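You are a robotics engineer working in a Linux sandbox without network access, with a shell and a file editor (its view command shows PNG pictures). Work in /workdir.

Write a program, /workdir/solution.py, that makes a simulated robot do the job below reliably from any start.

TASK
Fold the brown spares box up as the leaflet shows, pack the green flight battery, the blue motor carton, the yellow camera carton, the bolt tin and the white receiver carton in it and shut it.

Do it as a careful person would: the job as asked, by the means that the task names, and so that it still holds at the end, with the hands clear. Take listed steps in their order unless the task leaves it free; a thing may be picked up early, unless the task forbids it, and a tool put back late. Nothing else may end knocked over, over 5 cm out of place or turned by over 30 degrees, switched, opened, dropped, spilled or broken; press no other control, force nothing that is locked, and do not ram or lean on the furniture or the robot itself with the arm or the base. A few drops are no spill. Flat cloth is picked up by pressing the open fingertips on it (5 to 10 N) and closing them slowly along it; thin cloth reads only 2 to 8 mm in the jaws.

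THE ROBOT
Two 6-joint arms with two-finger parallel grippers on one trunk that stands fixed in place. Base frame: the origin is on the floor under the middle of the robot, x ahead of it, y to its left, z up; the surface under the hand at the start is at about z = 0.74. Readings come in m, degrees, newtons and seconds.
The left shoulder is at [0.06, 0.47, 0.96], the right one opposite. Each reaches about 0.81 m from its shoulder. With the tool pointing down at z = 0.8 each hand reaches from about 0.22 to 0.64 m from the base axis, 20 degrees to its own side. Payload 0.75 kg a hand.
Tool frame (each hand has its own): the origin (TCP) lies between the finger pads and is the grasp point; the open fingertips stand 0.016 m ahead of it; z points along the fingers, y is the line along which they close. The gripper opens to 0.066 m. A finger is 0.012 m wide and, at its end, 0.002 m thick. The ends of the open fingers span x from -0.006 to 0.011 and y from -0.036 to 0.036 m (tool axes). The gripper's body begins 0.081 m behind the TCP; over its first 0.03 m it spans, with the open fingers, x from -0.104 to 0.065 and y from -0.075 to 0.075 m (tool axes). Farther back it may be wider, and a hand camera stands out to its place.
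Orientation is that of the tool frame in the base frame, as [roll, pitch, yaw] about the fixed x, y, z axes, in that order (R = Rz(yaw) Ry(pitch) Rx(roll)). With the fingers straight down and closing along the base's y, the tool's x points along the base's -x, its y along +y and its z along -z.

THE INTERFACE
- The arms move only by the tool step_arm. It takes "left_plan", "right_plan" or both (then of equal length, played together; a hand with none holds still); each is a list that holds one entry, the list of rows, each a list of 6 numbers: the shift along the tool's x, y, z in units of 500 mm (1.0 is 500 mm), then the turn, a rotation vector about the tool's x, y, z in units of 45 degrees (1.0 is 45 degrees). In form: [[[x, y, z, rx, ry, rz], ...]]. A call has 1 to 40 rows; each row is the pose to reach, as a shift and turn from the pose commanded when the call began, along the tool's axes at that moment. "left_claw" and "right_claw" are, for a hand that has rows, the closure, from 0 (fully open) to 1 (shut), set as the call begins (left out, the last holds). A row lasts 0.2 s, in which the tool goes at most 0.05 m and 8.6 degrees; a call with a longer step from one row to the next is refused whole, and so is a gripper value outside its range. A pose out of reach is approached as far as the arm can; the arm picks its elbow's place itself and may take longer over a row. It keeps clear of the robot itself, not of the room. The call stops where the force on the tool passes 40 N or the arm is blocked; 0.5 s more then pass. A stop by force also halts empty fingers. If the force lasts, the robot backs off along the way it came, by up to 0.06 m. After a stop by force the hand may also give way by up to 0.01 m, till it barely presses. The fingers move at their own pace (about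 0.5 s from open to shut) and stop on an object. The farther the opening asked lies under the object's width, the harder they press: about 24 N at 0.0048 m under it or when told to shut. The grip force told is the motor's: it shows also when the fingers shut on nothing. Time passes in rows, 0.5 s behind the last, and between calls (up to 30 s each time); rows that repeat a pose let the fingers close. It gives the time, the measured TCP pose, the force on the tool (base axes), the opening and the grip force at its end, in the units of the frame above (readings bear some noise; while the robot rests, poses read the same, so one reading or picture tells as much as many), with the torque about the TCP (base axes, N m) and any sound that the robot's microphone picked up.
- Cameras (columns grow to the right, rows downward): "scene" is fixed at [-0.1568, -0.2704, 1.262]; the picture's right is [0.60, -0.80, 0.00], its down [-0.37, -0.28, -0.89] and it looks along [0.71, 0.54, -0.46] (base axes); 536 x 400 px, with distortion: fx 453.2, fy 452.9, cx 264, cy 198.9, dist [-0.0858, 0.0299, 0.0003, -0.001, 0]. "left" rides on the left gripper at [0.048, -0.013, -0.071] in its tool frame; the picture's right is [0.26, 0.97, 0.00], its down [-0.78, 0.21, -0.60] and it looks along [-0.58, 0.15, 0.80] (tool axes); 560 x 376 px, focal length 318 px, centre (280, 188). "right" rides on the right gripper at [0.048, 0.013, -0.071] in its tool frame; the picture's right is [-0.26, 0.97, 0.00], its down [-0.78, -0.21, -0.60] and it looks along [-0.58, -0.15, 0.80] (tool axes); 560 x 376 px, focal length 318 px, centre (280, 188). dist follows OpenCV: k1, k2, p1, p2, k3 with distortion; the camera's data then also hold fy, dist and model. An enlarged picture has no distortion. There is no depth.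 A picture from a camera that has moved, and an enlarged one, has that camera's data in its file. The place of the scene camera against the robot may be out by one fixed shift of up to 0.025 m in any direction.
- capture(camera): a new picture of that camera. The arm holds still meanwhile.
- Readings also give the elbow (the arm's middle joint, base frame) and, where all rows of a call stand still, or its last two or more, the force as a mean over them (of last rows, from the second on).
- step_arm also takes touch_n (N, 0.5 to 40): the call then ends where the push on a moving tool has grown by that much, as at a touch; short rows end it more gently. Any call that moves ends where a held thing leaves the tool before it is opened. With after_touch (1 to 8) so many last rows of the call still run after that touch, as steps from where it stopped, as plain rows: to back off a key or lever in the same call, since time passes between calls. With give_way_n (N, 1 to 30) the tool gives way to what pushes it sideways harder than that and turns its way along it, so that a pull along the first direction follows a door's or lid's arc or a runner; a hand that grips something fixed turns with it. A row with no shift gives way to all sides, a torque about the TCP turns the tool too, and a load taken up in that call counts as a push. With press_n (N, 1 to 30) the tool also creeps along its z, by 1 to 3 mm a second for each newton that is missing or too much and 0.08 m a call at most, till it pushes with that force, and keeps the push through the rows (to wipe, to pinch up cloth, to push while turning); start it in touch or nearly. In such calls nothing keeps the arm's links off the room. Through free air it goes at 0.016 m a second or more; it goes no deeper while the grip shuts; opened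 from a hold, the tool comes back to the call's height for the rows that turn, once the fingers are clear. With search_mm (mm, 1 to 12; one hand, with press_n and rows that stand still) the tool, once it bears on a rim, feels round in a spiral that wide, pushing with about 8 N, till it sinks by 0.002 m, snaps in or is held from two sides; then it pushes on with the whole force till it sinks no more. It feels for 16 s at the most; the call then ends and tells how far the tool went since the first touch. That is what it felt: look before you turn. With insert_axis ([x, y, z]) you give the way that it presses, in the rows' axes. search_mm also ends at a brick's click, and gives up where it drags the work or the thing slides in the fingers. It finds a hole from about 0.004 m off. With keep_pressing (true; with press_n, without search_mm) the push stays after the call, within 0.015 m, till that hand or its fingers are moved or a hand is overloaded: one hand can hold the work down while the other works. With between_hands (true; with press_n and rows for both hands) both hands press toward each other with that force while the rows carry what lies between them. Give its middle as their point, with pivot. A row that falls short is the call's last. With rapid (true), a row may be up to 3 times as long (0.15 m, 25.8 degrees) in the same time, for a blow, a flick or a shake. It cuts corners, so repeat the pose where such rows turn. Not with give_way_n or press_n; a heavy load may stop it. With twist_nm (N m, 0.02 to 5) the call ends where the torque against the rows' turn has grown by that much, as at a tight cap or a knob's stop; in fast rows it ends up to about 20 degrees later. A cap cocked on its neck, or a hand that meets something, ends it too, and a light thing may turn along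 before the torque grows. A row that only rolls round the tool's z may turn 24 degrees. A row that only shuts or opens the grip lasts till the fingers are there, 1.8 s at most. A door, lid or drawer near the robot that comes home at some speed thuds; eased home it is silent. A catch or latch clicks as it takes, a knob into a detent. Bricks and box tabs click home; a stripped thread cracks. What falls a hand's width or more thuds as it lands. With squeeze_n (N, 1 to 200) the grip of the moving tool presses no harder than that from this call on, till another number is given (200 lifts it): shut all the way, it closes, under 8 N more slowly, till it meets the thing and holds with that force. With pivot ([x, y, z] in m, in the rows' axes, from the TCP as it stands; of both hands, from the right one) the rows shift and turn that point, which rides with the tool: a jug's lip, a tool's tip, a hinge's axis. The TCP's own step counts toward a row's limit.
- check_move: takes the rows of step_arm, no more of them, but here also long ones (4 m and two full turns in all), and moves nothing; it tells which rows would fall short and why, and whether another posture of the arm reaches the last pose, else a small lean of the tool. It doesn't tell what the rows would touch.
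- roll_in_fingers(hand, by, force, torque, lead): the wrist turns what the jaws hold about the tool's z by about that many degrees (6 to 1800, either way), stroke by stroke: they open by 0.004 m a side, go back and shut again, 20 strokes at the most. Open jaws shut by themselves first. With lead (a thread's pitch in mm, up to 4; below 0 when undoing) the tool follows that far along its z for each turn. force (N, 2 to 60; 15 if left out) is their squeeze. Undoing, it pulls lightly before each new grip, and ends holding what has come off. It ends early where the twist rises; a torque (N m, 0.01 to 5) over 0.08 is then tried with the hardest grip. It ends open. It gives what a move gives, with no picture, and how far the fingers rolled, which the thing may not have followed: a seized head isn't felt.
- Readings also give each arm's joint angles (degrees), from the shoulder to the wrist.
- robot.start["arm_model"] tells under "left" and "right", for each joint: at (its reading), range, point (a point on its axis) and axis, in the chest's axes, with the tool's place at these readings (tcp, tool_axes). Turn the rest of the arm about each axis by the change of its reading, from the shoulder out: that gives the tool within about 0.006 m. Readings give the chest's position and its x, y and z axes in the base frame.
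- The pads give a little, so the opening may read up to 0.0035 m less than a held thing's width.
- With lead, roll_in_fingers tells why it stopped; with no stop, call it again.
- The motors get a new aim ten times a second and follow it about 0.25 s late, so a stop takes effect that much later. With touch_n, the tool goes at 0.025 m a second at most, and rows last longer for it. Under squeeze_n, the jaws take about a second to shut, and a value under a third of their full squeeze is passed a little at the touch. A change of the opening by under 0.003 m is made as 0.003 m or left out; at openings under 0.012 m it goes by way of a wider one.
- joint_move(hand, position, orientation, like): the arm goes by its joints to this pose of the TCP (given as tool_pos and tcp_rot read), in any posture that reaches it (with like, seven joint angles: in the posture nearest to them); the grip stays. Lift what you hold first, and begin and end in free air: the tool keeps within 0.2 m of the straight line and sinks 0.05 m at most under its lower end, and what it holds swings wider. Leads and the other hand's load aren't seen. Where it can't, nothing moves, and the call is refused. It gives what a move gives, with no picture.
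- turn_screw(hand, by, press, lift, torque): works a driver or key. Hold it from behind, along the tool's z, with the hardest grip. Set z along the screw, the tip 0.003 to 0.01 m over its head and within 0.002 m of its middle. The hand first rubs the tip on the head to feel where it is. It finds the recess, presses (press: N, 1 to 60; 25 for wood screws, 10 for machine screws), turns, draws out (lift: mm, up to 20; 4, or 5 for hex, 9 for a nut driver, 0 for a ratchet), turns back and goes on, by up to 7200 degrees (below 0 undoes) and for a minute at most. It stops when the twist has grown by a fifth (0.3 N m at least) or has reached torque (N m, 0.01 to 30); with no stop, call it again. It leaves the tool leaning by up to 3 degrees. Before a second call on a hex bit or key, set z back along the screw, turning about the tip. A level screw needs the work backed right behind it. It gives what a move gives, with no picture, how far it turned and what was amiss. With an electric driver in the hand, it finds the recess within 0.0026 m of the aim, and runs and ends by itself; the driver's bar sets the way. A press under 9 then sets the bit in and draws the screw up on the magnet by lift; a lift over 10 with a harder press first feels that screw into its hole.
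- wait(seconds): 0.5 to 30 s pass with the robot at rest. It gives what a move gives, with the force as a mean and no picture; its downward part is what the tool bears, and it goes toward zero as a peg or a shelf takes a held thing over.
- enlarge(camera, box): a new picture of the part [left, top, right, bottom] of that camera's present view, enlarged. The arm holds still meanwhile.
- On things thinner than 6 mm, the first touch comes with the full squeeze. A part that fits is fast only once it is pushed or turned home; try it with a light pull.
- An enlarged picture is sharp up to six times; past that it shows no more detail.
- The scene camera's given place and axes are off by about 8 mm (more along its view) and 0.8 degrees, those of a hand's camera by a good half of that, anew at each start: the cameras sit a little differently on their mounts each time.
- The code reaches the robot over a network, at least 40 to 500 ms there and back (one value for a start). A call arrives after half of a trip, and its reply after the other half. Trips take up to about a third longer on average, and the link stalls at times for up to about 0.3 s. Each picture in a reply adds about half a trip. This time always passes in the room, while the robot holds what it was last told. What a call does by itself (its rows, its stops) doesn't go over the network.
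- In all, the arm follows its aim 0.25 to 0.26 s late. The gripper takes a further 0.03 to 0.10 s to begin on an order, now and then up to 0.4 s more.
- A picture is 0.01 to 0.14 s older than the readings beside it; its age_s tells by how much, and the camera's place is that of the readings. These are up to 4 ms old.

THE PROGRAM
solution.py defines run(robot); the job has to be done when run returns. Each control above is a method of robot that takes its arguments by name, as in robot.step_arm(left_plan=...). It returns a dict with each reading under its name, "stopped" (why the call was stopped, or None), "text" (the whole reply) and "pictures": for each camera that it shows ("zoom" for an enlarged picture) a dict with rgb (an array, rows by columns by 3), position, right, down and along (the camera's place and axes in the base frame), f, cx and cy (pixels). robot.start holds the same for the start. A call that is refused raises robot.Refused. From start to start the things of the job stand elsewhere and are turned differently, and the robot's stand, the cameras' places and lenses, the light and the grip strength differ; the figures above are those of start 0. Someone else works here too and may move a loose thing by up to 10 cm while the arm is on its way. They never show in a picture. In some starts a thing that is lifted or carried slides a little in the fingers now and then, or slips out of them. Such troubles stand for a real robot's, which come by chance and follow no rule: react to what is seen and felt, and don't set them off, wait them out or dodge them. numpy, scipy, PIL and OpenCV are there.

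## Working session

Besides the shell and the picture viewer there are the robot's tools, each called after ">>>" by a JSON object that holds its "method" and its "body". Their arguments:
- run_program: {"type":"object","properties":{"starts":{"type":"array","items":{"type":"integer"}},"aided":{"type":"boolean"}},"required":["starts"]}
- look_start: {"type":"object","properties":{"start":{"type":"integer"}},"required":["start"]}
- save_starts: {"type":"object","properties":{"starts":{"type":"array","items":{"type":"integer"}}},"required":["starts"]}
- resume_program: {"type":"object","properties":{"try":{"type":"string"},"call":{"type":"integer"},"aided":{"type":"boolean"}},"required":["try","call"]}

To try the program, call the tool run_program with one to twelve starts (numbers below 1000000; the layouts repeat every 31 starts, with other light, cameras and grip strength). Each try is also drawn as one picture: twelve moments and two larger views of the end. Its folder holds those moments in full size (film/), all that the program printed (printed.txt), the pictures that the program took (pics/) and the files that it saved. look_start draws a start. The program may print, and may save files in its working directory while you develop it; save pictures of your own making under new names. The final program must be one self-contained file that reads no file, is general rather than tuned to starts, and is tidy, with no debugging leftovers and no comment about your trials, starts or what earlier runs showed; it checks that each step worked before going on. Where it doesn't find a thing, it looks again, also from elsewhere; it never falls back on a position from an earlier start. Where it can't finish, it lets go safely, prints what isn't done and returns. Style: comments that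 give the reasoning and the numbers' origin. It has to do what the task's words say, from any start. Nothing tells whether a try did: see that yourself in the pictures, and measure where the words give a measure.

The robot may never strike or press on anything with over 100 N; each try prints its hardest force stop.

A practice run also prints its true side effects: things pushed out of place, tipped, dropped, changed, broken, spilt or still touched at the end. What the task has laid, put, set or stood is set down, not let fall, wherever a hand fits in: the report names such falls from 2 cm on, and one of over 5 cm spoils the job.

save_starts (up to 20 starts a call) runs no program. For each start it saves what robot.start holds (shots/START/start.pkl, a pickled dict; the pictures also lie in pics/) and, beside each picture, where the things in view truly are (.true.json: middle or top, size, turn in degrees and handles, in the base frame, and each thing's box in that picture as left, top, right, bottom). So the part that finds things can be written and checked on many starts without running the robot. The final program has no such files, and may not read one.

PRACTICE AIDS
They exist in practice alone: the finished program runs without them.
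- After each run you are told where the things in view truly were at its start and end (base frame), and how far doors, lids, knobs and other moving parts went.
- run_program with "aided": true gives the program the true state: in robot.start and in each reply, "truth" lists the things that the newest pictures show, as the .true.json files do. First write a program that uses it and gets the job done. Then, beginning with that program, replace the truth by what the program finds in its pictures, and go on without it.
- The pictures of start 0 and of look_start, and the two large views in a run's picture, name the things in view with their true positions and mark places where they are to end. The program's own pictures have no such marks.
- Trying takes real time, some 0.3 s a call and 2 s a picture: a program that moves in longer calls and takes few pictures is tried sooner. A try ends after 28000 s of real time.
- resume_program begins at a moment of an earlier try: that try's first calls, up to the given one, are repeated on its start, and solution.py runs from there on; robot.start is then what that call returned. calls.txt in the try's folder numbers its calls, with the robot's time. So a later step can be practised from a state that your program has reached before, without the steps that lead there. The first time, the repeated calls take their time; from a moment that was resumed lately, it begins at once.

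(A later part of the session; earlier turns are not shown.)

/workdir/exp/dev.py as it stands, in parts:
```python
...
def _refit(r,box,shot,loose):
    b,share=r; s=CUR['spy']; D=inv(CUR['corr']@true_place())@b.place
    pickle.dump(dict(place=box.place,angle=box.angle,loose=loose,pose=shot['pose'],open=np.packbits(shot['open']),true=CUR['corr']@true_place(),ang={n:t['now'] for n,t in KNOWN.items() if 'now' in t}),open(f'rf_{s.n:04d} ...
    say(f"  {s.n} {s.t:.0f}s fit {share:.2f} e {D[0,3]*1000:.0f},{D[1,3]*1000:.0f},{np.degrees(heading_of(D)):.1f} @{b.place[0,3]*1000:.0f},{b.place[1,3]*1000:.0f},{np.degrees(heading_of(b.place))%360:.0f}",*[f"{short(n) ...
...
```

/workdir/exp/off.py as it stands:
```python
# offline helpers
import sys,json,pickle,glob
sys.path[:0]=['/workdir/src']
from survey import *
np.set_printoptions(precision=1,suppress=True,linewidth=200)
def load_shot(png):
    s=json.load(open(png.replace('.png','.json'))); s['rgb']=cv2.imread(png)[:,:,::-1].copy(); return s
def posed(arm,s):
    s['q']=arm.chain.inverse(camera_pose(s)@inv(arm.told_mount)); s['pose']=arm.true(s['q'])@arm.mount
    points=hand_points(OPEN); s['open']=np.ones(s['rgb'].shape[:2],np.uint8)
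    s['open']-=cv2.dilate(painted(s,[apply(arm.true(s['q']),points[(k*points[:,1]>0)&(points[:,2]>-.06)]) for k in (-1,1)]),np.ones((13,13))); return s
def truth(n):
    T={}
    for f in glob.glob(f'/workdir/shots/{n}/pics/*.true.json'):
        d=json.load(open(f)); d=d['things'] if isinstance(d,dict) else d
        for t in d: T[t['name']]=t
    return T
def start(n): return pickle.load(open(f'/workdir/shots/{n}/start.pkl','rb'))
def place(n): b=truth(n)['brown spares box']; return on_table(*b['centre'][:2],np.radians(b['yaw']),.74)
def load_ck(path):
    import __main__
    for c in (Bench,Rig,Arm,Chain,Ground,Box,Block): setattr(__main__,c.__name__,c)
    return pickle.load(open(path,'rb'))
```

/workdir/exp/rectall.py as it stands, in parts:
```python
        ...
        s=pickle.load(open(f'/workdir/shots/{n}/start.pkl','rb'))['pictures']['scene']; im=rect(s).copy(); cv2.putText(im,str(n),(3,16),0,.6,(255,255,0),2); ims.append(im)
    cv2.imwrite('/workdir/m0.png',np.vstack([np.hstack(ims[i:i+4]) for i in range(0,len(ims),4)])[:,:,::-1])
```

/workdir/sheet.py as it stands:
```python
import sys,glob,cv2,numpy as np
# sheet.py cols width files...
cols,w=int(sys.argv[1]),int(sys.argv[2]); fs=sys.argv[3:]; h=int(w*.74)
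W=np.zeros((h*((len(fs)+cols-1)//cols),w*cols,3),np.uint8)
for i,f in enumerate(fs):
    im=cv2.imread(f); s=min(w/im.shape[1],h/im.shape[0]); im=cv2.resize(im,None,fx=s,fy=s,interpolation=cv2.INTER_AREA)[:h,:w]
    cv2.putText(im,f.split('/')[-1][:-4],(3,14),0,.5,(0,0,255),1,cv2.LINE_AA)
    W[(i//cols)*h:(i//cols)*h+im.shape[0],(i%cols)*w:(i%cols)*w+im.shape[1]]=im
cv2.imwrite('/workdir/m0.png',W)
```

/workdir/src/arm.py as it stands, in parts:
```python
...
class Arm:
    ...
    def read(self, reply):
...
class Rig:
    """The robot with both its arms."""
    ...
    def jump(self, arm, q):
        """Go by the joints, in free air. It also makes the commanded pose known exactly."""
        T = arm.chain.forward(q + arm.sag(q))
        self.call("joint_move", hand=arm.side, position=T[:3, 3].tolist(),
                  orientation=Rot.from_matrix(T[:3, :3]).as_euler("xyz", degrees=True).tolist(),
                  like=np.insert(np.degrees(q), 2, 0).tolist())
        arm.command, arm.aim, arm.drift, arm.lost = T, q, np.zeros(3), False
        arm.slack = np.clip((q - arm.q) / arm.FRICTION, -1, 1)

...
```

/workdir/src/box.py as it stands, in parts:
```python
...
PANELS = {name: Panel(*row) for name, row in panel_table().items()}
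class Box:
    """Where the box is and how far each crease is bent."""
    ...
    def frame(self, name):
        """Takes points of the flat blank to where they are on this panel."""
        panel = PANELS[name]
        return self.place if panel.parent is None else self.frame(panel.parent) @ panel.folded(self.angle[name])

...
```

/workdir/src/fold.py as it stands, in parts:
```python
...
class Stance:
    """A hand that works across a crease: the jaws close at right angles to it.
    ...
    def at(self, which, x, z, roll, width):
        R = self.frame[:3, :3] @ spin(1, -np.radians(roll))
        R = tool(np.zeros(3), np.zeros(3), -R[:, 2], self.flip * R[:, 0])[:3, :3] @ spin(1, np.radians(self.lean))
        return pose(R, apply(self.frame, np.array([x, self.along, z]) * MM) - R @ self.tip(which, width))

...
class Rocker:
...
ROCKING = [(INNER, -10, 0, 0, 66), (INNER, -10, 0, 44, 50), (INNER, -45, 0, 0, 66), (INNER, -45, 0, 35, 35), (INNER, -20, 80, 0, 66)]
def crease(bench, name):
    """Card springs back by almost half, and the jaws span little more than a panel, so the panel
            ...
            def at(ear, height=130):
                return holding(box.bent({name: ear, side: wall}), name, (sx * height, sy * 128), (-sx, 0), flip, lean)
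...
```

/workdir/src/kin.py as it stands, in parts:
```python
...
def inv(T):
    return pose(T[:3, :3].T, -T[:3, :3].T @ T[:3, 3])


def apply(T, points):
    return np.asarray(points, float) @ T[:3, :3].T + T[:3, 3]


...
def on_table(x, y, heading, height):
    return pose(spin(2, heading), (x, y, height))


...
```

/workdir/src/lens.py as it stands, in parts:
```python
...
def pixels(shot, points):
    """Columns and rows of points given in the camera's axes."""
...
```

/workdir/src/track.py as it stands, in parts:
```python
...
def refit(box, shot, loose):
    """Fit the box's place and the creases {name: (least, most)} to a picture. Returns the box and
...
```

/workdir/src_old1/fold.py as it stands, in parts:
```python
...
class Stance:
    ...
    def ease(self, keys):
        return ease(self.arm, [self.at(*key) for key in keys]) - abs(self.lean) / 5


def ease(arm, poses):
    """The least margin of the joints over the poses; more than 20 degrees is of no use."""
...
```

>>> {"method": "resume_program", "body": {"try": "069_start20", "call": 122, "aided": true}}

```text
start 20: the program ran to its end; ended at 277 s after 15 calls; force stops 0; side effects: none; picture: runs/072_start20/film.png
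truly, at the start (base frame, m): brown spares box middle [0.528, 0.352, 0.741], turned 155.0 degrees; green flight battery middle [0.488, -0.131, 0.76], turned -94.0 degrees; brown spares box inside top [0.527, 0.351, 0.743], turned 155.0 degrees; blue motor carton middle [0.36, -0.104, 0.759], turned -93.0 degrees; yellow camera carton middle [0.42, -0.162, 0.759], turned -102.0 degrees; bolt tin middle [0.544, -0.185, 0.756], turned -97.0 degrees; white receiver carton middle [0.595, -0.126, 0.756], turned -103.0 degrees; brown spares box right lid wing middle [0.329, 0.188, 0.741], turned to 0.0 degrees (shut 90.0, open 0.0); brown spares box lid middle [0.432, 0.144, 0.741], turned to 0.0 degrees (shut 90.0, open 0.0); brown spares box lid flap middle [0.387, 0.046, 0.741], turned to 0.0 degrees (shut 90.0, open 0.0); brown spares box right back ear middle [0.368, 0.297, 0.741], turned to 0.0 degrees (shut 90.0, open 0.0); brown spares box back wall middle [0.479, 0.246, 0.741], turned to -0.0 degrees (shut 90.0, open 0.0); brown spares box left lid wing middle [0.532, 0.094, 0.741], turned to 0.0 degrees (shut 90.0, open 0.0); picking board middle [0.472, -0.142, 0.743], turned -97.0 degrees; video goggles middle [0.414, -0.34, 0.766], turned -90.0 degrees; brown spares box left back ear middle [0.59, 0.195, 0.741], turned to 0.0 degrees (shut 90.0, open 0.0)
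truly, at the end (base frame, m): brown spares box middle [0.419, 0.327, 0.741], turned 178.0 degrees; green flight battery middle [0.488, -0.131, 0.76], turned -94.0 degrees; brown spares box inside top [0.419, 0.325, 0.743], turned 178.0 degrees; blue motor carton middle [0.36, -0.104, 0.759], turned -93.0 degrees; yellow camera carton middle [0.42, -0.162, 0.759], turned -102.0 degrees; bolt tin middle [0.544, -0.185, 0.756], turned -97.0 degrees; white receiver carton middle [0.595, -0.126, 0.756], turned -103.0 degrees; brown spares box right side middle [0.321, 0.33, 0.767], turned to 86.2 degrees (shut 90.0, open 0.0); brown spares box right back ear middle [0.311, 0.214, 0.767], turned to -12.4 degrees (shut 90.0, open 0.0); brown spares box right front ear middle [0.319, 0.447, 0.767], turned to -12.3 degrees (shut 90.0, open 0.0); brown spares box back wall middle [0.416, 0.21, 0.742], turned to 0.0 degrees (shut 90.0, open 0.0); brown spares box front wall middle [0.423, 0.444, 0.742], turned to 0.0 degrees (shut 90.0, open 0.0); brown spares box wall top middle [0.424, 0.473, 0.742], turned to -0.0 degrees (shut 90.0, open 0.0); brown spares box inner wall middle [0.425, 0.501, 0.742], turned to -0.0 degrees (shut 90.0, open 0.0); brown spares box left side middle [0.541, 0.323, 0.742], turned to 0.4 degrees (shut 90.0, open 0.0); brown spares box right lid wing middle [0.3, 0.098, 0.742], turned to 0.2 degrees (shut 90.0, open 0.0)
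truly, parts that move: brown spares box right lid wing turns from 90 (shut) to 0 (open) degrees: 0 at the start, 0 to 0.2 on the way, 0.2 at the end; brown spares box lid turns from 90 (shut) to 0 (open) degrees: 0 at the start, 0 to 0 on the way, 0 at the end; brown spares box lid flap turns from 90 (shut) to 0 (open) degrees: 0 at the start, 0 to 0 on the way, 0 at the end; brown spares box right back ear turns from 90 (shut) to 0 (open) degrees: 0 at the start, -29.7 to 0.6 on the way, -12.4 at the end; brown spares box back wall turns from 90 (shut) to 0 (open) degrees: -0 at the start, -0.2 to 0.2 on the way, 0 at the end; brown spares box left lid wing turns from 90 (shut) to 0 (open) degrees: 0 at the start, 0 to 0 on the way, 0 at the end; brown spares box left back ear turns from 90 (shut) to 0 (open) degrees: 0 at the start, 0 to 0.4 on the way, 0.4 at the end; brown spares box right side turns from 90 (shut) to 0 (open) degrees: 0 at the start, -0.1 to 149.8 on the way, 86.2 at the end
```

```bash
cd /workdir && ./dt 072 20
```

```text
resume 069_start20/ck_sl.pkl 0.7
 best work at the right side 11 -1 0 0
 123 254s l swing<travel [99.5 -2.2 88.] [122.8 -2.4 83.6] w=23.8 g=0 F=[-5. 3. -3.] | RS=79 @419,328,2,178
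 124 256s l go [93. -2.7 43.1] [116.4 -2.9 38.8] w=23.8 g=0 F=[-0. 2. 4.] | RS=79 @419,328,2,178
 125 257s l grip<fold_over [102.8 -2.9 40.9] [104.7 -2.9 40.6] w=2.0 g=25 F=[1. 1. 6.] | RS=78 @418,328,1,178
 126 261s l fold_over [66.8 -2.2 29.] [68.2 -2.2 30.4] w=2.0 g=25 F=[10. -2. 5.] | RS=134 @420,326,1,177
 127 262s l go [62.3 -2.6 23.3] [69.7 -2.6 30.6] w=10.4 g=2 F=[11. -2. 6.] | RS=134 @421,325,1,177
 137 2 [0.1 0.4]
 128 263s l go [59.1 -2.6 20.3] [67.3 -2.6 28.4] w=11.5 g=4 F=[11. -3. 12.] | RBE=-2 RFE=-2 RS=137 @421,325,1,177
 141 8 [-0.3 0.3]
 129 264s l go [57.3 -2.7 18.] [66. -2.6 26.7] w=12.3 g=6 F=[11. -2. 18.] | RBE=-7 RFE=-6 RS=140 @421,325,1,177
 145 14 [0.2 0.8]
 130 266s l go [55.4 -2.5 15.4] [64.1 -2.5 24.] w=12.3 g=8 F=[6. 0. 19.] | RBE=-17 RFE=-16 RS=145 @421,325,1,177
 149 19 [-0.1 0.4]
 131 267s l go [53.6 -2.8 13.7] [62.8 -2.8 22.8] w=12.9 g=10 F=[10. 0. 29.] | RBE=-23 RFE=-23 RS=147 @421,325,1,177
 153 24 [0.1 1.6]
 132 268s l go [51.7 -2.8 11.2] [61.6 -2.8 21.1] w=14.0 g=12 F=[14. -1. 33.] | RBE=-30 RFE=-30 RS=150 @421,325,1,177
 157 28 [0.2 2.4]
 133 270s l go [67.7 -3. 27.1] [74.5 -3. 33.8] w=9.5 g=1 F=[-10. 3. -4.] | RBE=-12 RFE=-12 RS=127 @425,325,1,177
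 134 271s l go [68.8 -2.1 30.9] [70.3 -2.1 32.5] w=2.2 g=25 F=[-12. 2. 0.] | RBE=-12 RFE=-12 RS=132 @422,326,3,177
 135 274s l fold_over [95.6 -2.1 41.3] [97.6 -2.1 41.2] w=2.0 g=25 F=[-7. 3. -5.] | RBE=-12 RFE=-12 RS=88 @419,327,2,178
 136 275s l grip<fold_over [84.9 -1.9 42.5] [108.7 -2. 41.6] w=23.8 g=0 F=[-8. 4. -5.] | RBE=-12 RFE=-12 RS=86 @419,327,1,178
 137 276s l go [86.7 -1.9 87.6] [110.5 -2.2 86.8] w=23.8 g=0 F=[-0. -0. -7.] | RBE=-12 RFE=-12 RS=86 @419,327,1,178
RBE=-12 RFE=-12 RS=86
```

```bash
cd /workdir
cat > exp/o5.py <<'EOF'
from off import *
import time,os
def cases(pat='069_*'):
    for f in sorted(glob.glob(f'/workdir/runs/{pat}/rf_*.pkl')):
        d=pickle.load(open(f,'rb')); n=int(f[-8:-4]); p=glob.glob(os.path.dirname(f)+f'/pics/{n:03d}_left.png')
        if not p: continue
        s=load_shot(p[0]); s['pose']=d['pose']; s['open']=np.unpackbits(d['open']).reshape(s['rgb'].shape[:2]); d['shot']=s; d['id']=f.split('/')[3][4:].replace('start','')+f':{n}'
        yield d
def short(n): return ''.join(w[0] for w in n.split()).upper()
def err(d,b):
    D=inv(d['true'])@b.place
    return np.linalg.norm(D[:2,3])*1000, max([abs(b.angle[n]-d['ang'].get(n,b.angle[n])) for n in d['loose']]+[0])
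def draw(s,b,col=(0,255,0)):
    im=s['rgb'][:,:,::-1].copy()
    for n,p in PANELS.items():
        P=apply(inv(s['pose'])@b.frame(n),np.pad(p.outline,((0,0),(0,1)),constant_values=.0015))
        if (P[:,2]>.03).all(): cv2.polylines(im,[np.int32(pixels(s,P))],True,col,1)
    return im
if __name__=='__main__':
    ims=[]
    for d in cases():
        t=time.time(); b,sh=refit(Box(d['place'],d['angle']),d['shot'],d['loose']); e=err(d,b)
        if e[0]>3.5 or e[1]>5 or sh<.85: print(d['id'],f'{sh:.2f} {e[0]:.0f}mm {e[1]:.0f}deg {time.time()-t:.1f}s',[short(n) for n in d['loose']]); 
        if e[0]>3.5 or e[1]>7: ims.append(cv2.putText(draw(d['shot'],b),d['id'],(5,20),0,.7,(0,0,255),2))
    ims+= [ims[0]*0]*(-len(ims)%3); cv2.imwrite('/workdir/m0.png',np.vstack([np.hstack(ims[i:i+3]) for i in range(0,min(len(ims),9),3)]))
EOF
cd exp && python3 o5.py
```

```text
20:187 0.00 1mm 77deg 0.3s ['LS', 'LFE']
20:269 0.42 12mm 16deg 0.6s ['FW', 'IW']
26:177 0.12 36mm 21deg 0.5s ['LS']
26:188 0.00 2mm 23deg 0.3s ['LS']
```

View /workdir/m0.png

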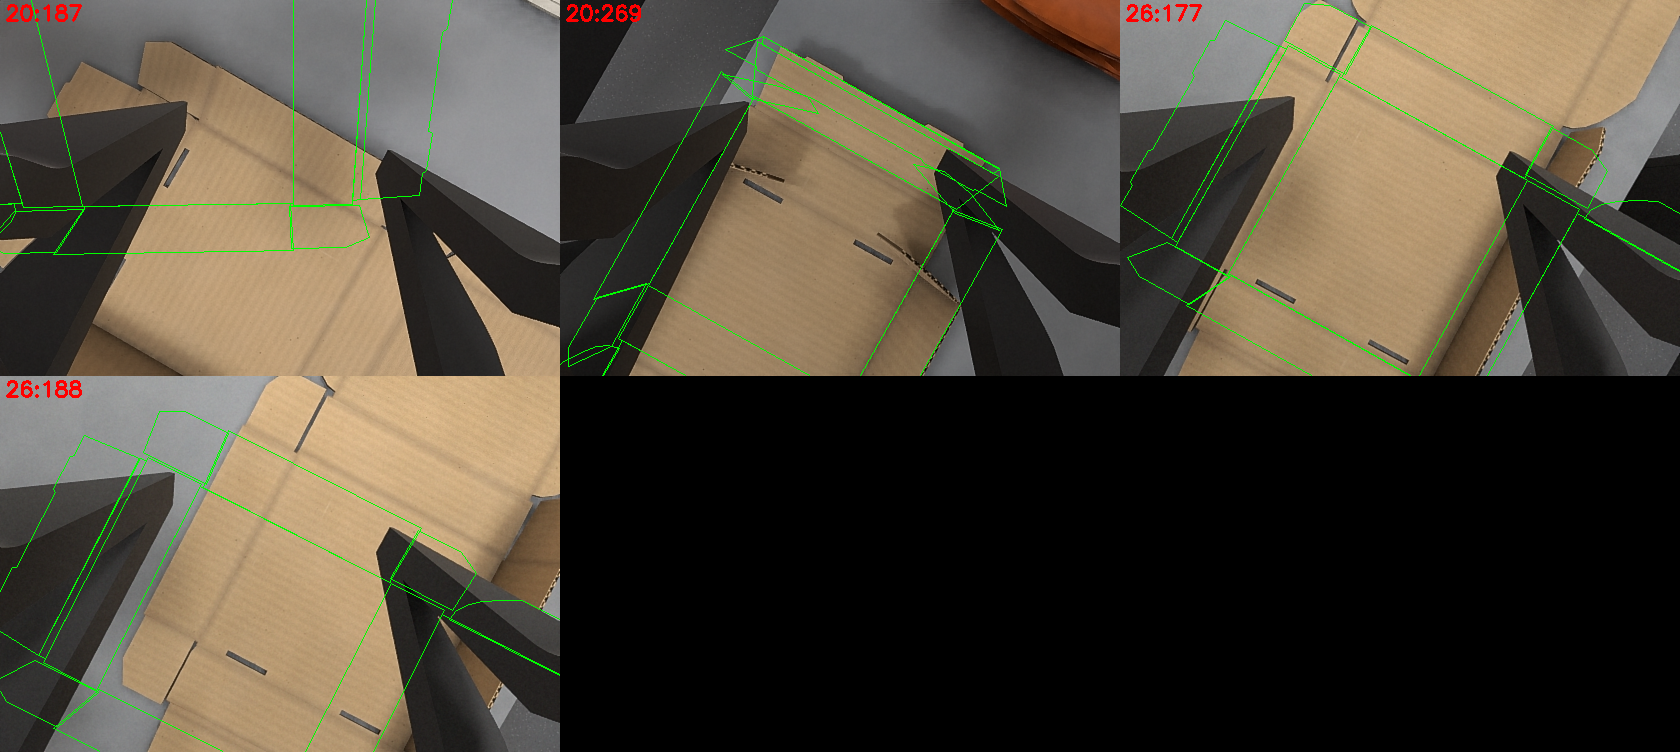

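```bash
cd /workdir && ls runs/069_start20/pics | grep png | tr '\n' ' '; echo; ls runs/069_start20 | grep rf_ | tr '\n' ' '; du -sh runs; df -h /workdir | tail -1
```

```text
000_left.png 000_right.png 000_scene.png 003_scene.png 006_left.png 009_left.png 011_left.png 014_left.png 017_left.png 020_left.png 023_left.png 027_right.png 029_right.png 032_right.png 034_right.png 037_right.png 039_right.png 042_right.png 046_right.png 049_right.png 053_left.png 077_left.png 090_left.png 109_left.png 125_left.png 140_left.png 149_left.png 152_left.png 174_left.png 187_left.png 204_left.png 212_left.png 222_left.png 224_left.png 234_left.png 236_left.png 257_left.png 269_left.png 282_left.png 299_left.png 310_left.png 
rf_0040.pkl rf_0060.pkl rf_0071.pkl rf_0087.pkl rf_0101.pkl rf_0114.pkl rf_0122.pkl rf_0124.pkl rf_0144.pkl rf_0156.pkl rf_0171.pkl rf_0178.pkl rf_0187.pkl rf_0189.pkl rf_0198.pkl rf_0200.pkl rf_0220.pkl rf_0231.pkl rf_0243.pkl rf_0259.pkl rf_0269.pkl 687M	runs
/dev/vda        252G  2.2G   79G   3% /
```

```bash
cd /workdir && python3 - <<'EOF'
import glob,pickle,json,numpy as np,cv2
for r in glob.glob('runs/069_*'):
    rf=sorted(glob.glob(r+'/rf_*.pkl')); P=sorted(glob.glob(r+'/pics/*_left.png'))[-len(rf):] if rf else []
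    for f,p in zip(rf,P):
        d=pickle.load(open(f,'rb')); s=json.load(open(p.replace('.png','.json')))
        e=np.linalg.norm(np.array(s['position'])-d['pose'][:3,3])
        if e>.02: print(f,p,e)
        d['cam']={k:s[k] for k in ('f','cx','cy','fy','dist') if k in s}; d['png']=open(p,'rb').read(); pickle.dump(d,open(f,'wb'))
s=open('exp/dev.py').read()
s=s.replace("pickle.dump(dict(place=box.place,","pickle.dump(dict(cam={k:shot[k] for k in ('f','cx','cy')},png=cv2.imencode('.png',shot['rgb'][:,:,::-1])[1].tobytes(),place=box.place,")
open('exp/dev.py','w').write(s)
s=open('exp/o5.py').read()
s=s.replace("""p=glob.glob(os.path.dirname(f)+f'/pics/{n:03d}_left.png')
        if not p: continue
        s=load_shot(p[0]);""","""s=dict(d['cam'],rgb=cv2.imdecode(np.frombuffer(d['png'],np.uint8),1)[:,:,::-1].copy());""")
open('exp/o5.py','w').write(s)
EOF
cd exp && python3 o5.py
```

```text
20:171 0.78 25mm 34deg 0.5s ['LS']
20:189 0.78 0mm 0deg 0.3s ['RS', 'RFE']
20:220 0.82 1mm 4deg 0.2s ['IW']
20:231 0.80 1mm 3deg 0.2s ['IW']
20:243 0.80 1mm 2deg 0.3s ['IW']
24:55 0.72 2mm 3deg 0.4s ['RS']
24:75 0.80 4mm 11deg 0.5s ['RS']
24:120 0.84 24mm 36deg 0.3s ['RS']
24:219 0.93 7mm 2deg 0.3s ['RS', 'RFE']
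24:284 0.96 1mm 5deg 0.5s ['IW']
24:310 0.82 6mm 10deg 0.6s ['FW', 'IW']
26:44 0.72 2mm 32deg 0.5s ['RS']
26:125 0.75 2mm 1deg 0.4s ['RS']
26:139 0.78 12mm 1deg 0.4s ['RS']
26:219 0.83 16mm 21deg 0.5s ['LS']
26:320 0.81 3mm 5deg 0.9s ['FW', 'IW']
```

View /workdir/m0.png

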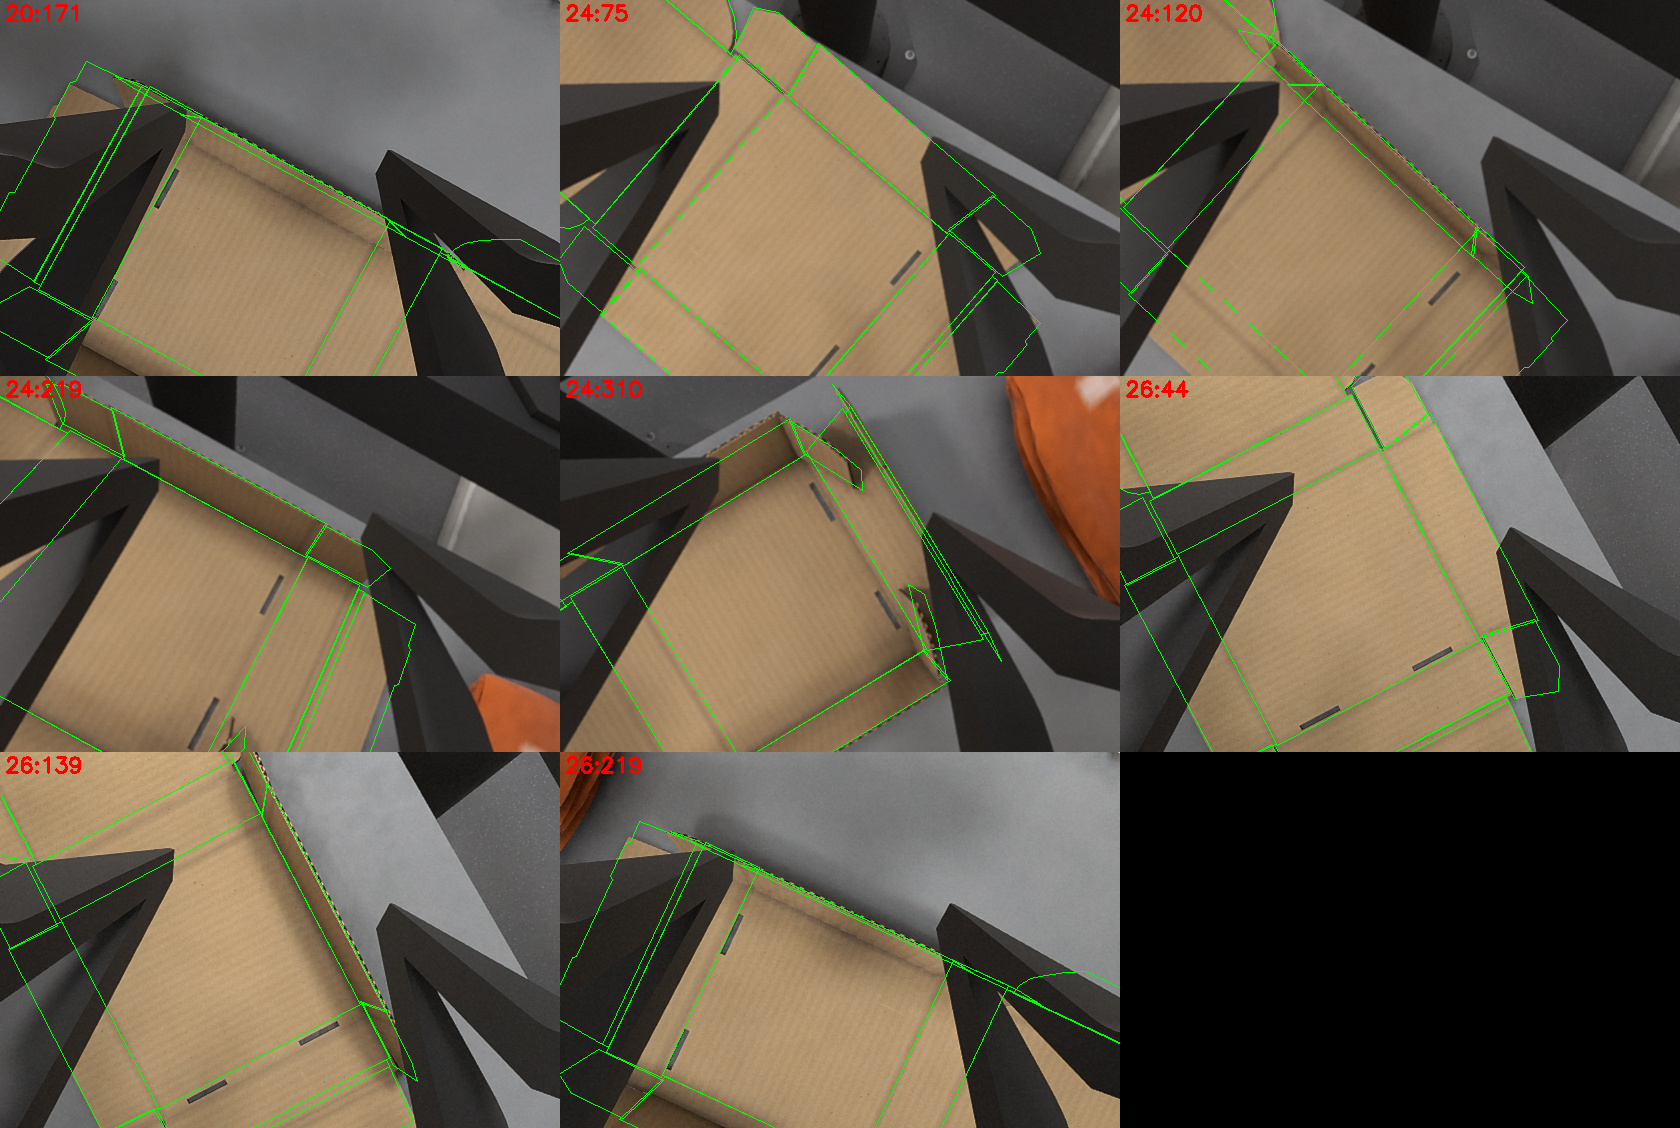

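```bash
cd /workdir && grep spot runs/069_start1/log.txt | cut -c1-110 | head -24; ls runs/069_start1/pics/*right.png | tail -n +9 | head -6 | xargs python3 sheet.py 3 560
```

```text
  35 97s spot blue 0.69 e [-0.5 -0.6  0. ] -5 @[ 322. -189.  759.] t0
  35 97s spot green 0.89 e [3.3 2.8 0. ] 2 @[ 452. -177.  760.] t0
  35 97s spot yellow 0.79 e [ 4.2 -1.2  0. ] 4 @[ 396. -227.  759.] t0
  35 97s spot white 0.00 
  35 97s spot bolt 0.96 e [2.9 2.  0. ] -10 @[ 521. -212.  756.] t0
  37 102s spot blue 0.00 e [229.5  -9.6   0. ] -17 @[ 322. -189.  759.] t0
  37 102s spot white 0.97 e [2.6 2.6 0. ] -1 @[ 553. -141.  756.] t0
  39 106s spot blue 0.70 e [1.5 2.4 0. ] -2 @[ 322. -189.  759.] t0
  41 110s spot blue 0.00 e [229.5   0.4   0. ] -17 @[ 322. -189.  759.] t0
  43 115s spot blue 0.00 e [-89.5  41.4  -6. ] -17 @[ 322. -189.  759.] t0
  45 118s spot blue 0.00 e [70.5 41.4 -6. ] -17 @[ 322. -189.  759.] t0
  48 127s spot blue 0.00 e [-89.5 221.4   0. ] -17 @[ 322. -189.  759.] t0
  50 131s spot blue 0.00 e [ 70.5 221.4   0. ] -17 @[ 322. -189.  759.] t0
  52 134s spot blue 0.00 e [-89.5 401.4   0. ] -17 @[ 322. -189.  759.] t0
  54 138s spot blue 0.00 e [ 70.5 401.4   0. ] -17 @[ 322. -189.  759.] t0
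  56 142s spot blue 0.00 e [-89.5 571.4  -6. ] -17 @[ 322. -189.  759.] t0
  58 145s spot blue 0.00 e [ 70.5 571.4   0. ] -17 @[ 322. -189.  759.] t0
```

View /workdir/m0.png

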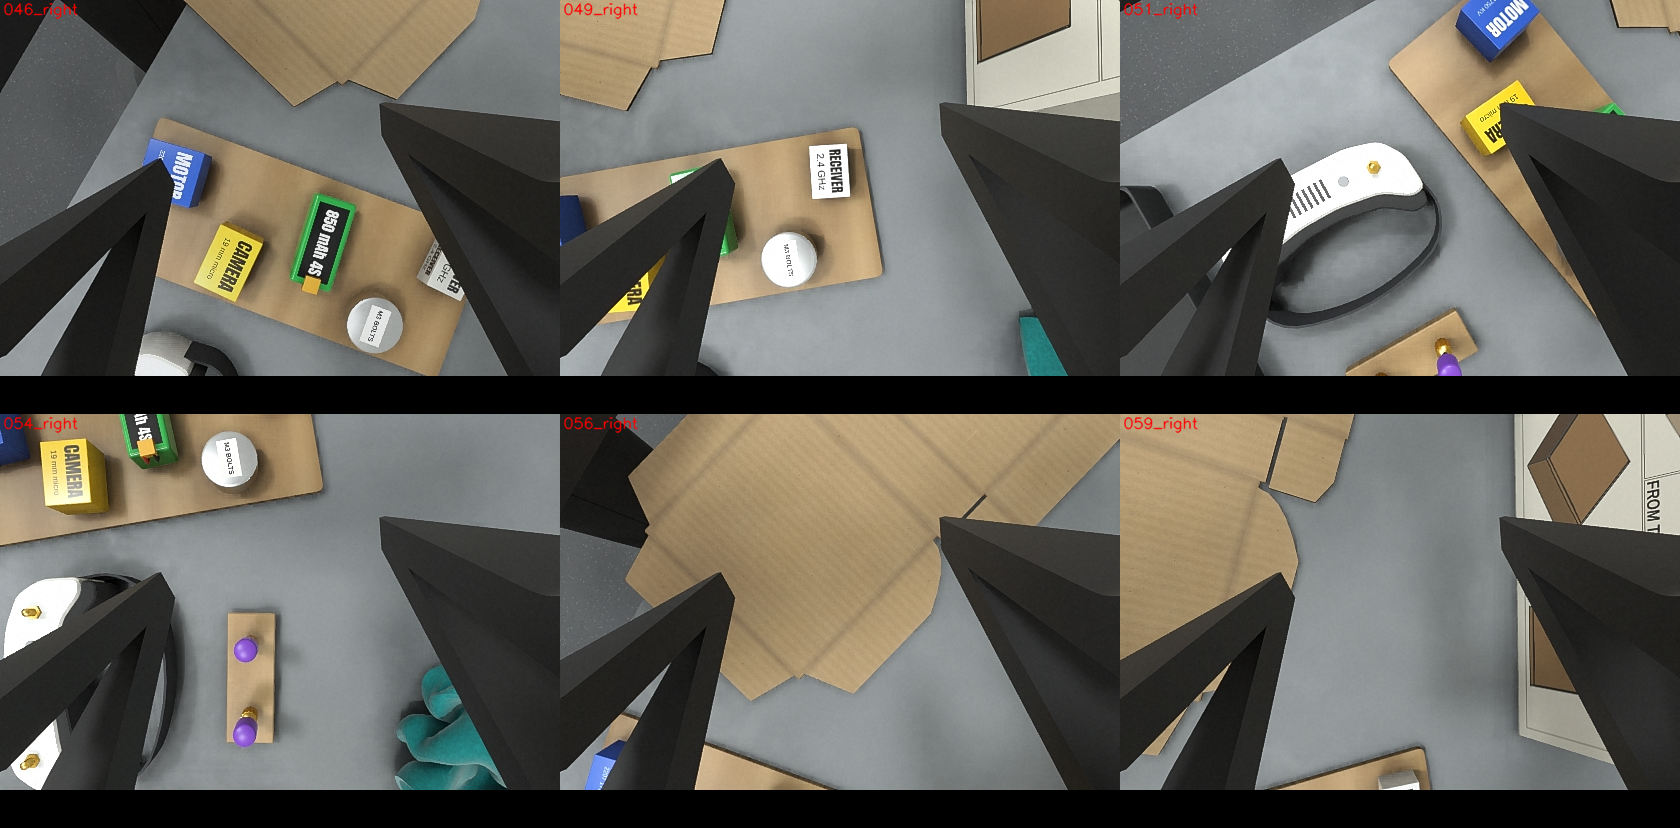

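```bash
cd /workdir && cat exp/e38.py exp/e37.py | cut -c1-260; grep -n "def raise_back" -A28 src_old1/fold_last.py; for r in 065 066; do cut -c1-200 runs/${r}_start6/log.txt | head -40; done
```

```text
from dev import *
def run(robot):
    rig,x=restore(robot,'/workdir/runs/063_start6/ck_k.pkl'); CUR['corr']=x['corr']; rig.scene=x['scene']; L,R=rig.arms
    rig.look(R); tz=(CUR['corr']@on_table(.4,0,0,.74))[2,3]
    for name,(size,spot) in GOODS.items():
      for _ in range(5):
        rig.call('capture',camera='scene')
        box=box_true(rig); it=item_true(name); others=[item_true(n) for n in GOODS if n!=name]+panel_blocks(box); rnd=name=='bolt tin'
        goal=box.place@on_table(spot[0]*MM,spot[1]*MM,np.pi/2*(name[0]=='w'),CARD)
        G=grips(it.size,rnd); c=[grip_ease(L,g,goal,others,tz,.012) for g in G]
        if rnd: opts=[(min(c[k],grip_ease(L,g,pose(spin(2,t),it.place[:3,3]),others,tz,.02)),k,t) for k,g in enumerate(G) if c[k]>max(c)-6 for t in np.radians(range(0,360,30))]
        else: opts=[(min(c[k],grip_ease(L,g,it.place,others,tz,.02)),k,None) for k,g in enumerate(G)]
        s,k,t=max(opts,key=lambda o:o[0])
        if s>8:
            pick(rig,L,G[k],it.place if t is None else pose(spin(2,t),it.place[:3,3]),others)
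            if L.width>.02:
                put(rig,L,G[k],shifted(goal,Z*.002),others,.09); rig.look(L); irep(rig,name); break
            rig.swing(L,PARK,width=OPEN); continue
        a=[grip_ease(R,g,it.place,others,tz,.02) for g in G]
        best=None
        for yaw in range(0,360,30):
            mid=on_table(.37,.02,np.radians(yaw),tz)
            i=max((min(a[k],grip_ease(R,g,mid,others,tz,.012))-30*(apply(mid@g.pose,-Z*.2)[0]<.3),k) for k,g in enumerate(G) if a[k]>max(a)-6)
            j=max((min(c[k],grip_ease(L,g,mid,others,tz,.02)),k) for k,g in enumerate(G) if c[k]>max(c)-6)
            s=min(i[0],j[0])+.1*(i[0]+j[0])
            if best is None or s>best[0]: best=(s,mid,G[i[1]],G[j[1]],yaw,i[0],j[0])
        s,mid,gr,gl,*info=best
        pick(rig,R,gr,shifted(it.place,Z*.004),others); put(rig,R,gr,shifted(mid,Z*.004),others,.05); rig.swing(R,PARK)
    checkpoint('p',rig,**x)
from dev import *
def run(robot):
    rig,x=restore(robot,'/workdir/runs/064_start6/ck_p.pkl'); CUR['corr']=x['corr']; rig.scene=x['scene']; L,R=rig.arms
    rig.call('capture',camera='scene'); box=box_true(rig); fr=box.crease('front wall'); st=Stance(L,fr,1,0)
    keys=sweep_keys(box,st); tuck=tuck_keys(box,st)
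    st,e=best_stance([L],fr,keys+tuck,leans=(0,10,-10)); say(e,st.flip,st.lean)
    P=box.place[:3,3]+[0,0,.06]
    rig.swing(L,L.solve(st.at(*keys[0])),width=OPEN); rig.move(L,st.at(*keys[1]),step=.02); rig.call('capture',camera='scene')
    for i,k in enumerate(keys[2:]):
        rig.move(L,st.at(*k),step=.012,rest=0)
        if i in (0,5,11,12): note(rig,L,f'{i}')
    checkpoint('sw',rig,**x)
    for i,k in enumerate(tuck):
        rig.move(L,st.at(*k),step=.004,rest=0,width=k[4]*MM,squeeze_n=7,about=st.tip(-1,k[4])); note(rig,L,f't{i} {np.array(k[1:])}')
        if i in (4,7): snap(rig,'t',P,70)
    k=(-1,*k[1:3],3,66); rig.move(L,st.at(*k),step=.004,rest=0,width=OPEN,squeeze_n=200); note(rig,L,'open')
    for a in (83,86,89,90.5):
        rig.move(L,st.at(-1,*on_lid(box,st,90,a,-40),3,66),step=.004,rest=1); note(rig,L,f'p{a}')
    snap(rig,'p',P,70)
    rig.move(L,shifted(L.goal,Z*.02),shifted(L.goal,Z*.17),step=.02); report(rig,'closed',pic=True); snap(rig,'end',P,70)
    rig.call('wait',seconds=10); report(rig,'closed',pic=True)
313:def raise_back(rig, arm, box):
314-    """Tip the box over its back hinge while the table holds the lid."""
315-    pivot, axis = box.crease("back wall")[:3, 3], box.place[:3, 0]
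316-
317-    def poses(flip, lean):
318-        st = Stance(arm, box.crease("front wall"), flip, lean)
319-        held = st.at(0, -3.2, 16, 0, 30)
320-        return [st.at(0, -3.2, 75, 0, 30)] + [shifted(hinge(pivot, axis, -a) @ held, Z * 3 * MM * min(a, 1)) for a in range(0, 91, 10)]
321-
322-    score, *way = max((ease(arm, poses(f, a)) - abs(a) / 5, f, a) for f in (1, -1) for a in range(-40, 41, 10))
323-    above, *turn = poses(*way)
324-    rig.swing(arm, arm.solve(above), width=30 * MM)
325-    rig.move(arm, turn[0], step=0.015, rest=0)
326-    rig.grip(arm, 0, rows=4, squeeze_n=200)
327-    note(rig, arm, f"held {score:.0f} {way}")
328-    for part in (turn[1:4], turn[4:7], turn[7:]):
329-        rig.move(arm, *part, step=0.02)
330-        note(rig, arm, "up")
331-    snap(rig, 'up', box.place[:3, 3] + [0, -.1, .05], 130)
332-    rig.move(arm, *turn[-2::-1], step=0.02)
333-    note(rig, arm, "down")
334-    rig.grip(arm, 30 * MM, rows=1, squeeze_n=200)
335-    rig.move(arm, above, step=0.02, rest=0)
20.0 1 0
[678 1081s]    0 w=65.9 err=[ 0.1 -0.4  1.3] tip=[  0.4 253.8  91.4]: BW=25 LBE=82 LLW=83 LS=89 L=4 LF=64 RBE=82 RLW=82 RS=89 box 426,432,1 -177.0
[683 1088s]    5 w=65.9 err=[ 0.7 -1.1  1.9] tip=[ -0.6  65.2 205.3]: BW=78 LBE=89 LLW=83 LS=89 L=13 LF=64 RBE=89 RLW=82 WT=85 box 426,433,1 -177.0
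[689 1096s]    11 w=65.9 err=[ 0.6 -1.   0.9] tip=[ -0.5 -66.  150.9]: FW=90 IW=94 LLW=87 LS=89 L=56 LF=64 RFE=90 RLW=87 WT=85 box 426,433,1 -177.0
[690 1097s]    12 w=65.9 err=[0.6 0.7 0.6] tip=[ -0.6 -54.7 127.5]: FW=90 IW=94 LLW=87 LS=89 L=58 LF=64 RFE=90 RLW=87 WT=85 box 426,433,1 -177.0
CHECKPOINT sw 690
[691 1099s]    t0 [-68.6 118.8  -1.1  65.4] w=65.9 err=[0.4 0.2 0.3] tip=[ -0.4 -55.4 119.9]: FW=90 IW=94 LLW=87 LS=89 L=59 LF=67 RFE=90 RLW=87 WT=85 box 426,433,1 -177.0
[692 1101s]    t1 [-66.3 114.8  -7.6  60.6] w=60.1 err=[1.1 0.6 0.1] tip=[ -1.1 -55.4 112.3]: FW=90 IW=94 LLW=87 LS=89 L=61 LF=77 RFE=90 RLW=87 WT=85 box 426,433,1 -177.0
[693 1102s]    t2 [-63.2 111.1 -13.6  54. ] w=53.8 err=[ 0.3  1.8 -0. ] tip=[ -0.3 -55.9 106.2]: FW=90 IW=94 LLW=87 LS=89 L=64 LF=86 RFE=90 RLW=87 WT=85 box 426,433,1 -177.0
[694 1103s]    t3 [-60.3 107.3 -19.4  47. ] w=46.0 err=[-0.   2.2 -0.6] tip=[ -0.1 -55.6 100.4]: FW=90 IW=94 LLW=87 LS=89 L=68 LF=94 RFE=90 RLW=87 WT=85 box 426,432,1 -177.0
[695 1105s]    t4 [-57.5 100.8 -24.3  42.9] w=43.3 err=[0.6 1.8 0.2] tip=[ -0.6 -56.   93.6]: FW=90 IW=94 LLW=87 LS=89 L=74 LF=96 RFE=90 RLW=87 WT=85 box 426,432,1 -177.0
[697 1106s]    t5 [-54.3  91.9 -26.8  42.9] w=43.3 err=[ 0.5  2.  -0.2] tip=[ -0.5 -59.3  83.5]: FW=90 IW=94 LLW=87 LS=89 L=77 LF=94 RFE=90 RLW=87 WT=85 box 426,431,1 -177.0
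[698 1107s]    t6 [-52.4  85.1 -27.6  43.7] w=43.3 err=[ 0.7  1.5 -0.7] tip=[ -0.5 -61.9  75.7]: FW=89 IW=94 LLW=87 LS=89 L=80 LF=91 RFE=90 RLW=87 WT=85 box 426,430,1 -178.0
[699 1109s]    t7 [-50.5  77.1 -29.8  45.4] w=47.6 err=[ 1.  -0.2  5.4] tip=[ -0.9 -62.5  72.7]: FW=90 IW=91 LLW=87 LS=89 L=80 LF=89 RFE=90 RLW=87 WT=88 box 426,430,1 -177.0
[701 1113s]    open w=65.9 err=[ 3.8 -3.3  5.7] tip=[ -1.5 -68.4  85.9]: FW=89 IW=91 LLW=88 LS=89 L=80 LF=89 RFE=90 RLW=88 WT=88 box 428,434,1 -178.0
[702 1115s]    p83 w=65.9 err=[ 4.2 -2.5 13. ] tip=[ -2.  -68.6  84.8]: FW=89 IW=89 LLW=88 LS=89 L=80 LF=89 RFE=90 RLW=88 WT=91 box 428,434,1 -178.0
   STOP 703 row 3 (left hand): the force on the tool passed its limit a
[691 1099s]    t0 [-69.5 118.8  -2.   64.7] w=65.9 err=[ 0.9  0.5 -0.1] tip=[ -0.6 -55.1 119.1]: FW=90 IW=94 LLW=87 LS=89 L=59 LF=69 RFE=90 RLW=87 WT=85 box 426,433,1 -177.0
[692 1100s]    t1 [-68.1 114.7  -8.9  59.5] w=59.3 err=[ 0.7  1.3 -0.2] tip=[ -0.5 -54.4 111.4]: FW=90 IW=94 LLW=87 LS=89 L=62 LF=80 RFE=90 RLW=87 WT=85 box 426,433,1 -177.0
[693 1102s]    t2 [-65.9 111.  -16.1  53. ] w=51.1 err=[ 0.1  2.3 -0.4] tip=[ -0.7 -54.1 104.8]: FW=90 IW=94 LLW=87 LS=89 L=65 LF=92 RFE=90 RLW=87 WT=85 box 425,432,1 -177.0
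[694 1104s]    t3 [-63.8 107.2 -23.1  46.2] w=44.9 err=[ 0.4  1.8 -0.3] tip=[ -1.1 -53.   99.3]: FW=90 IW=94 LLW=87 LS=89 L=70 LF=99 RFE=90 RLW=87 WT=85 box 425,431,1 -177.0
[695 1105s]    t4 [-61.9 100.6 -28.2  41.9] w=42.1 err=[1.1 2.7 0.5] tip=[ -1.3 -55.3  92.7]: FW=90 IW=94 LLW=87 LS=89 L=74 LF=99 RFE=90 RLW=87 WT=85 box 426,428,1 -177.0
[697 1106s]    t5 [-58.8  91.7 -30.2  42.4] w=42.5 err=[ 0.4  1.7 -0.1] tip=[ -0.5 -59.   82.4]: FW=90 IW=94 LLW=87 LS=89 L=77 LF=97 RFE=90 RLW=87 WT=85 box 426,427,1 -177.0
[698 1107s]    t6 [-56.8  84.9 -31.   43.3] w=42.5 err=[0.4 1.3 0.2] tip=[ -0.5 -60.9  75.4]: FW=90 IW=94 LLW=87 LS=89 L=80 LF=95 RFE=90 RLW=87 WT=85 box 426,427,1 -177.0
[699 1108s]    t7 [-55.2  78.  -31.8  44.2] w=42.1 err=[-0.9  0.6 -1.9] tip=[  0.1 -63.4  66.1]: FW=90 IW=94 LLW=88 LS=89 L=83 LF=92 RFE=90 RLW=88 WT=85 box 425,425,1 -177.0
[701 1113s]    open w=65.9 err=[1.9 0.5 0. ] tip=[ -2.3 -69.2  81.3]: FW=89 IW=93 LLW=88 LS=89 L=83 LF=92 RFE=90 RLW=88 WT=86 box 425,433,1 -177.0
[702 1114s]    p83 w=65.9 err=[ 1.  -0.4  0.2] tip=[ -1.4 -72.5  72.1]: FW=89 IW=93 LLW=88 LS=89 L=85 LF=92 RFE=90 RLW=88 WT=86 box 425,433,1 -177.0
[703 1116s]    p86 w=65.9 err=[-0.   0.1 -0.5] tip=[ -0.2 -73.7  64.6]: FW=89 IW=93 LLW=88 LS=89 L=88 LF=91 RFE=90 RLW=88 WT=86 box 425,433,1 -177.0
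[704 1117s]    p89 w=65.9 err=[ 0.2 -0.1  0.1] tip=[ -0.4 -73.9  58.2]: FW=89 IW=93 LLW=88 LS=89 L=91 LF=89 RFE=90 RLW=88 WT=86 box 425,433,1 -177.0
[705 1118s]    p90.5 w=65.9 err=[ 0.3  0.1 -0. ] tip=[ -0.6 -74.2  54.5]: FW=89 IW=93 LLW=88 LS=89 L=92 LF=88 RFE=90 RLW=88 WT=86 box 425,433,1 -177.0
[708 1121s] closed: FW=89 IW=93 LLW=88 LS=89 L=92 LF=88 RFE=90 RLW=88 WT=86 box 425,433,1 -177.0
[711 1132s] closed: FW=89 IW=93 LLW=88 LS=89 L=92 LF=88 RFE=90 RLW=88 WT=86 box 425,433,1 -177.0
```

```bash
cd /workdir/exp && cat > o6.py <<'EOF'
from off import *
from fold import *
class R: start=start(6)
rig=Rig(R()); L,Rt=rig.arms
def sc(arm,box,name,keys,places=(0,25,-25)):
    fr=box.crease(name)
    return max(ease(arm,[Stance(arm,fr,f,l,a).at(*k) for k in keys])-abs(l)/2-abs(a)/8 for f in (1,-1) for l in range(-30,31,10) for a in places)
for x in (.39,.42):
  for yaw in (160,170,180):
    print(x,yaw,end=' | ')
    for y in (.24,.28,.32,.36,.42):
        b=Box(on_table(x,y,np.radians(yaw),.74))
        print(*[f"{max(sc(a,b,n,ROCKING) for a in (L,)):3.0f}" for n in ('left lid wing','right lid wing','lid flap')],f"({sc(Rt,b,'lid flap',ROCKING):3.0f})",end=' | ')
    print()
for n in range(31):
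    T=truth(n); b=T['brown spares box']; p=T.get('picking board',{}).get('centre',[0,0]); print(n,np.round(b['centre'][:2],2),round(b['yaw']),np.round(p[:2],2),end='; ')
EOF
sed -i 's/^np.set_printoptions(precision=1/np.set_printoptions(precision=2/' off.py; python3 o6.py
```

```text
0.39 160 |  -6   5   2 (-34) |   4  12  11 (-180) |  11  17  18 (-180) |  14  20  20 (-180) |  15  18  20 (-180) | 
0.39 170 | -13  -1 -11 (-20) |  -2   6   2 (-180) |   6  12  10 (-180) |  12  17  17 (-180) |  13  20  20 (-180) | 
0.39 180 | -13  -4 -39 (-17) |  -7   2 -11 (-180) |   1   8   1 (-180) |   7  13  10 (-180) |  15  19  19 (-180) | 
0.42 160 | -16   0   0 (-180) |  -2   8   9 (-180) |   7  14  16 (-180) |  12  19  20 (-180) |  13  20  20 (-180) | 
0.42 170 | -30  -5 -29 (-25) | -10   2  -2 (-180) |  -1   8   7 (-180) |   7  14  14 (-180) |  13  20  20 (-180) | 
0.42 180 | -31  -9 -180 (-20) | -17  -3 -26 (-180) |  -6   3  -3 (-180) |   0   9   6 (-180) |   9  15  15 (-180) | 
0 [0.47 0.4 ] 174 [ 0.5  -0.11]; 1 [0.39 0.28] 167 [ 0.44 -0.19]; 2 [0.44 0.28] -179 [ 0.47 -0.21]; 3 [0.49 0.25] 178 [0 0]; 4 [0.43 0.4 ] -173 [ 0.47 -0.08]; 5 [0.49 0.33] 165 [ 0.51 -0.16]; 6 [0.45 0.38] 167 [ 0.47 -0.11]; 7 [0.41 0.15] -22 [ 0.46 -0.23]; 8 [0.43 0.31] -171 [ 0.46 -0.18]; 9 [0.38 0.36] 179 [ 0.48 -0.12]; 10 [0.48 0.26] 171 [ 0.46 -0.18]; 11 [0.44 0.31] 162 [0 0]; 12 [0.44 0.23] 173 [ 0.47 -0.26]; 13 [0.51 0.32] 156 [ 0.47 -0.18]; 14 [0.41 0.4 ] 149 [0 0]; 15 [0.5  0.29] 169 [ 0.52 -0.2 ]; 16 [0.52 0.23] 178 [ 0.5  -0.26]; 17 [0.46 0.2 ] -178 [ 0.48 -0.22]; 18 [0.39 0.26] 165 [ 0.46 -0.19]; 19 [0.43 0.19] 171 [ 0.51 -0.26]; 20 [0.53 0.35] 155 [ 0.47 -0.14]; 21 [0.39 0.3 ] -160 [ 0.45 -0.17]; 22 [0.47 0.22] -175 [ 0.48 -0.29]; 23 [0.46 0.27] 164 [ 0.51 -0.24]; 24 [0.42 0.2 ] 169 [ 0.42 -0.25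]; 25 [0.41 0.26] 177 [ 0.47 -0.19]; 26 [0.47 0.14] 178 [ 0.47 -0.31]; 27 [0.43 0.43] 163 [ 0.45 -0.11]; 28 [0.4  0.27] 179 [ 0.48 -0.18]; 29 [0.51 0.37] 174 [ 0.46 -0.08]; 30 [0.44 0.28] 178 [ 0.45 -0.2 ]; 
```

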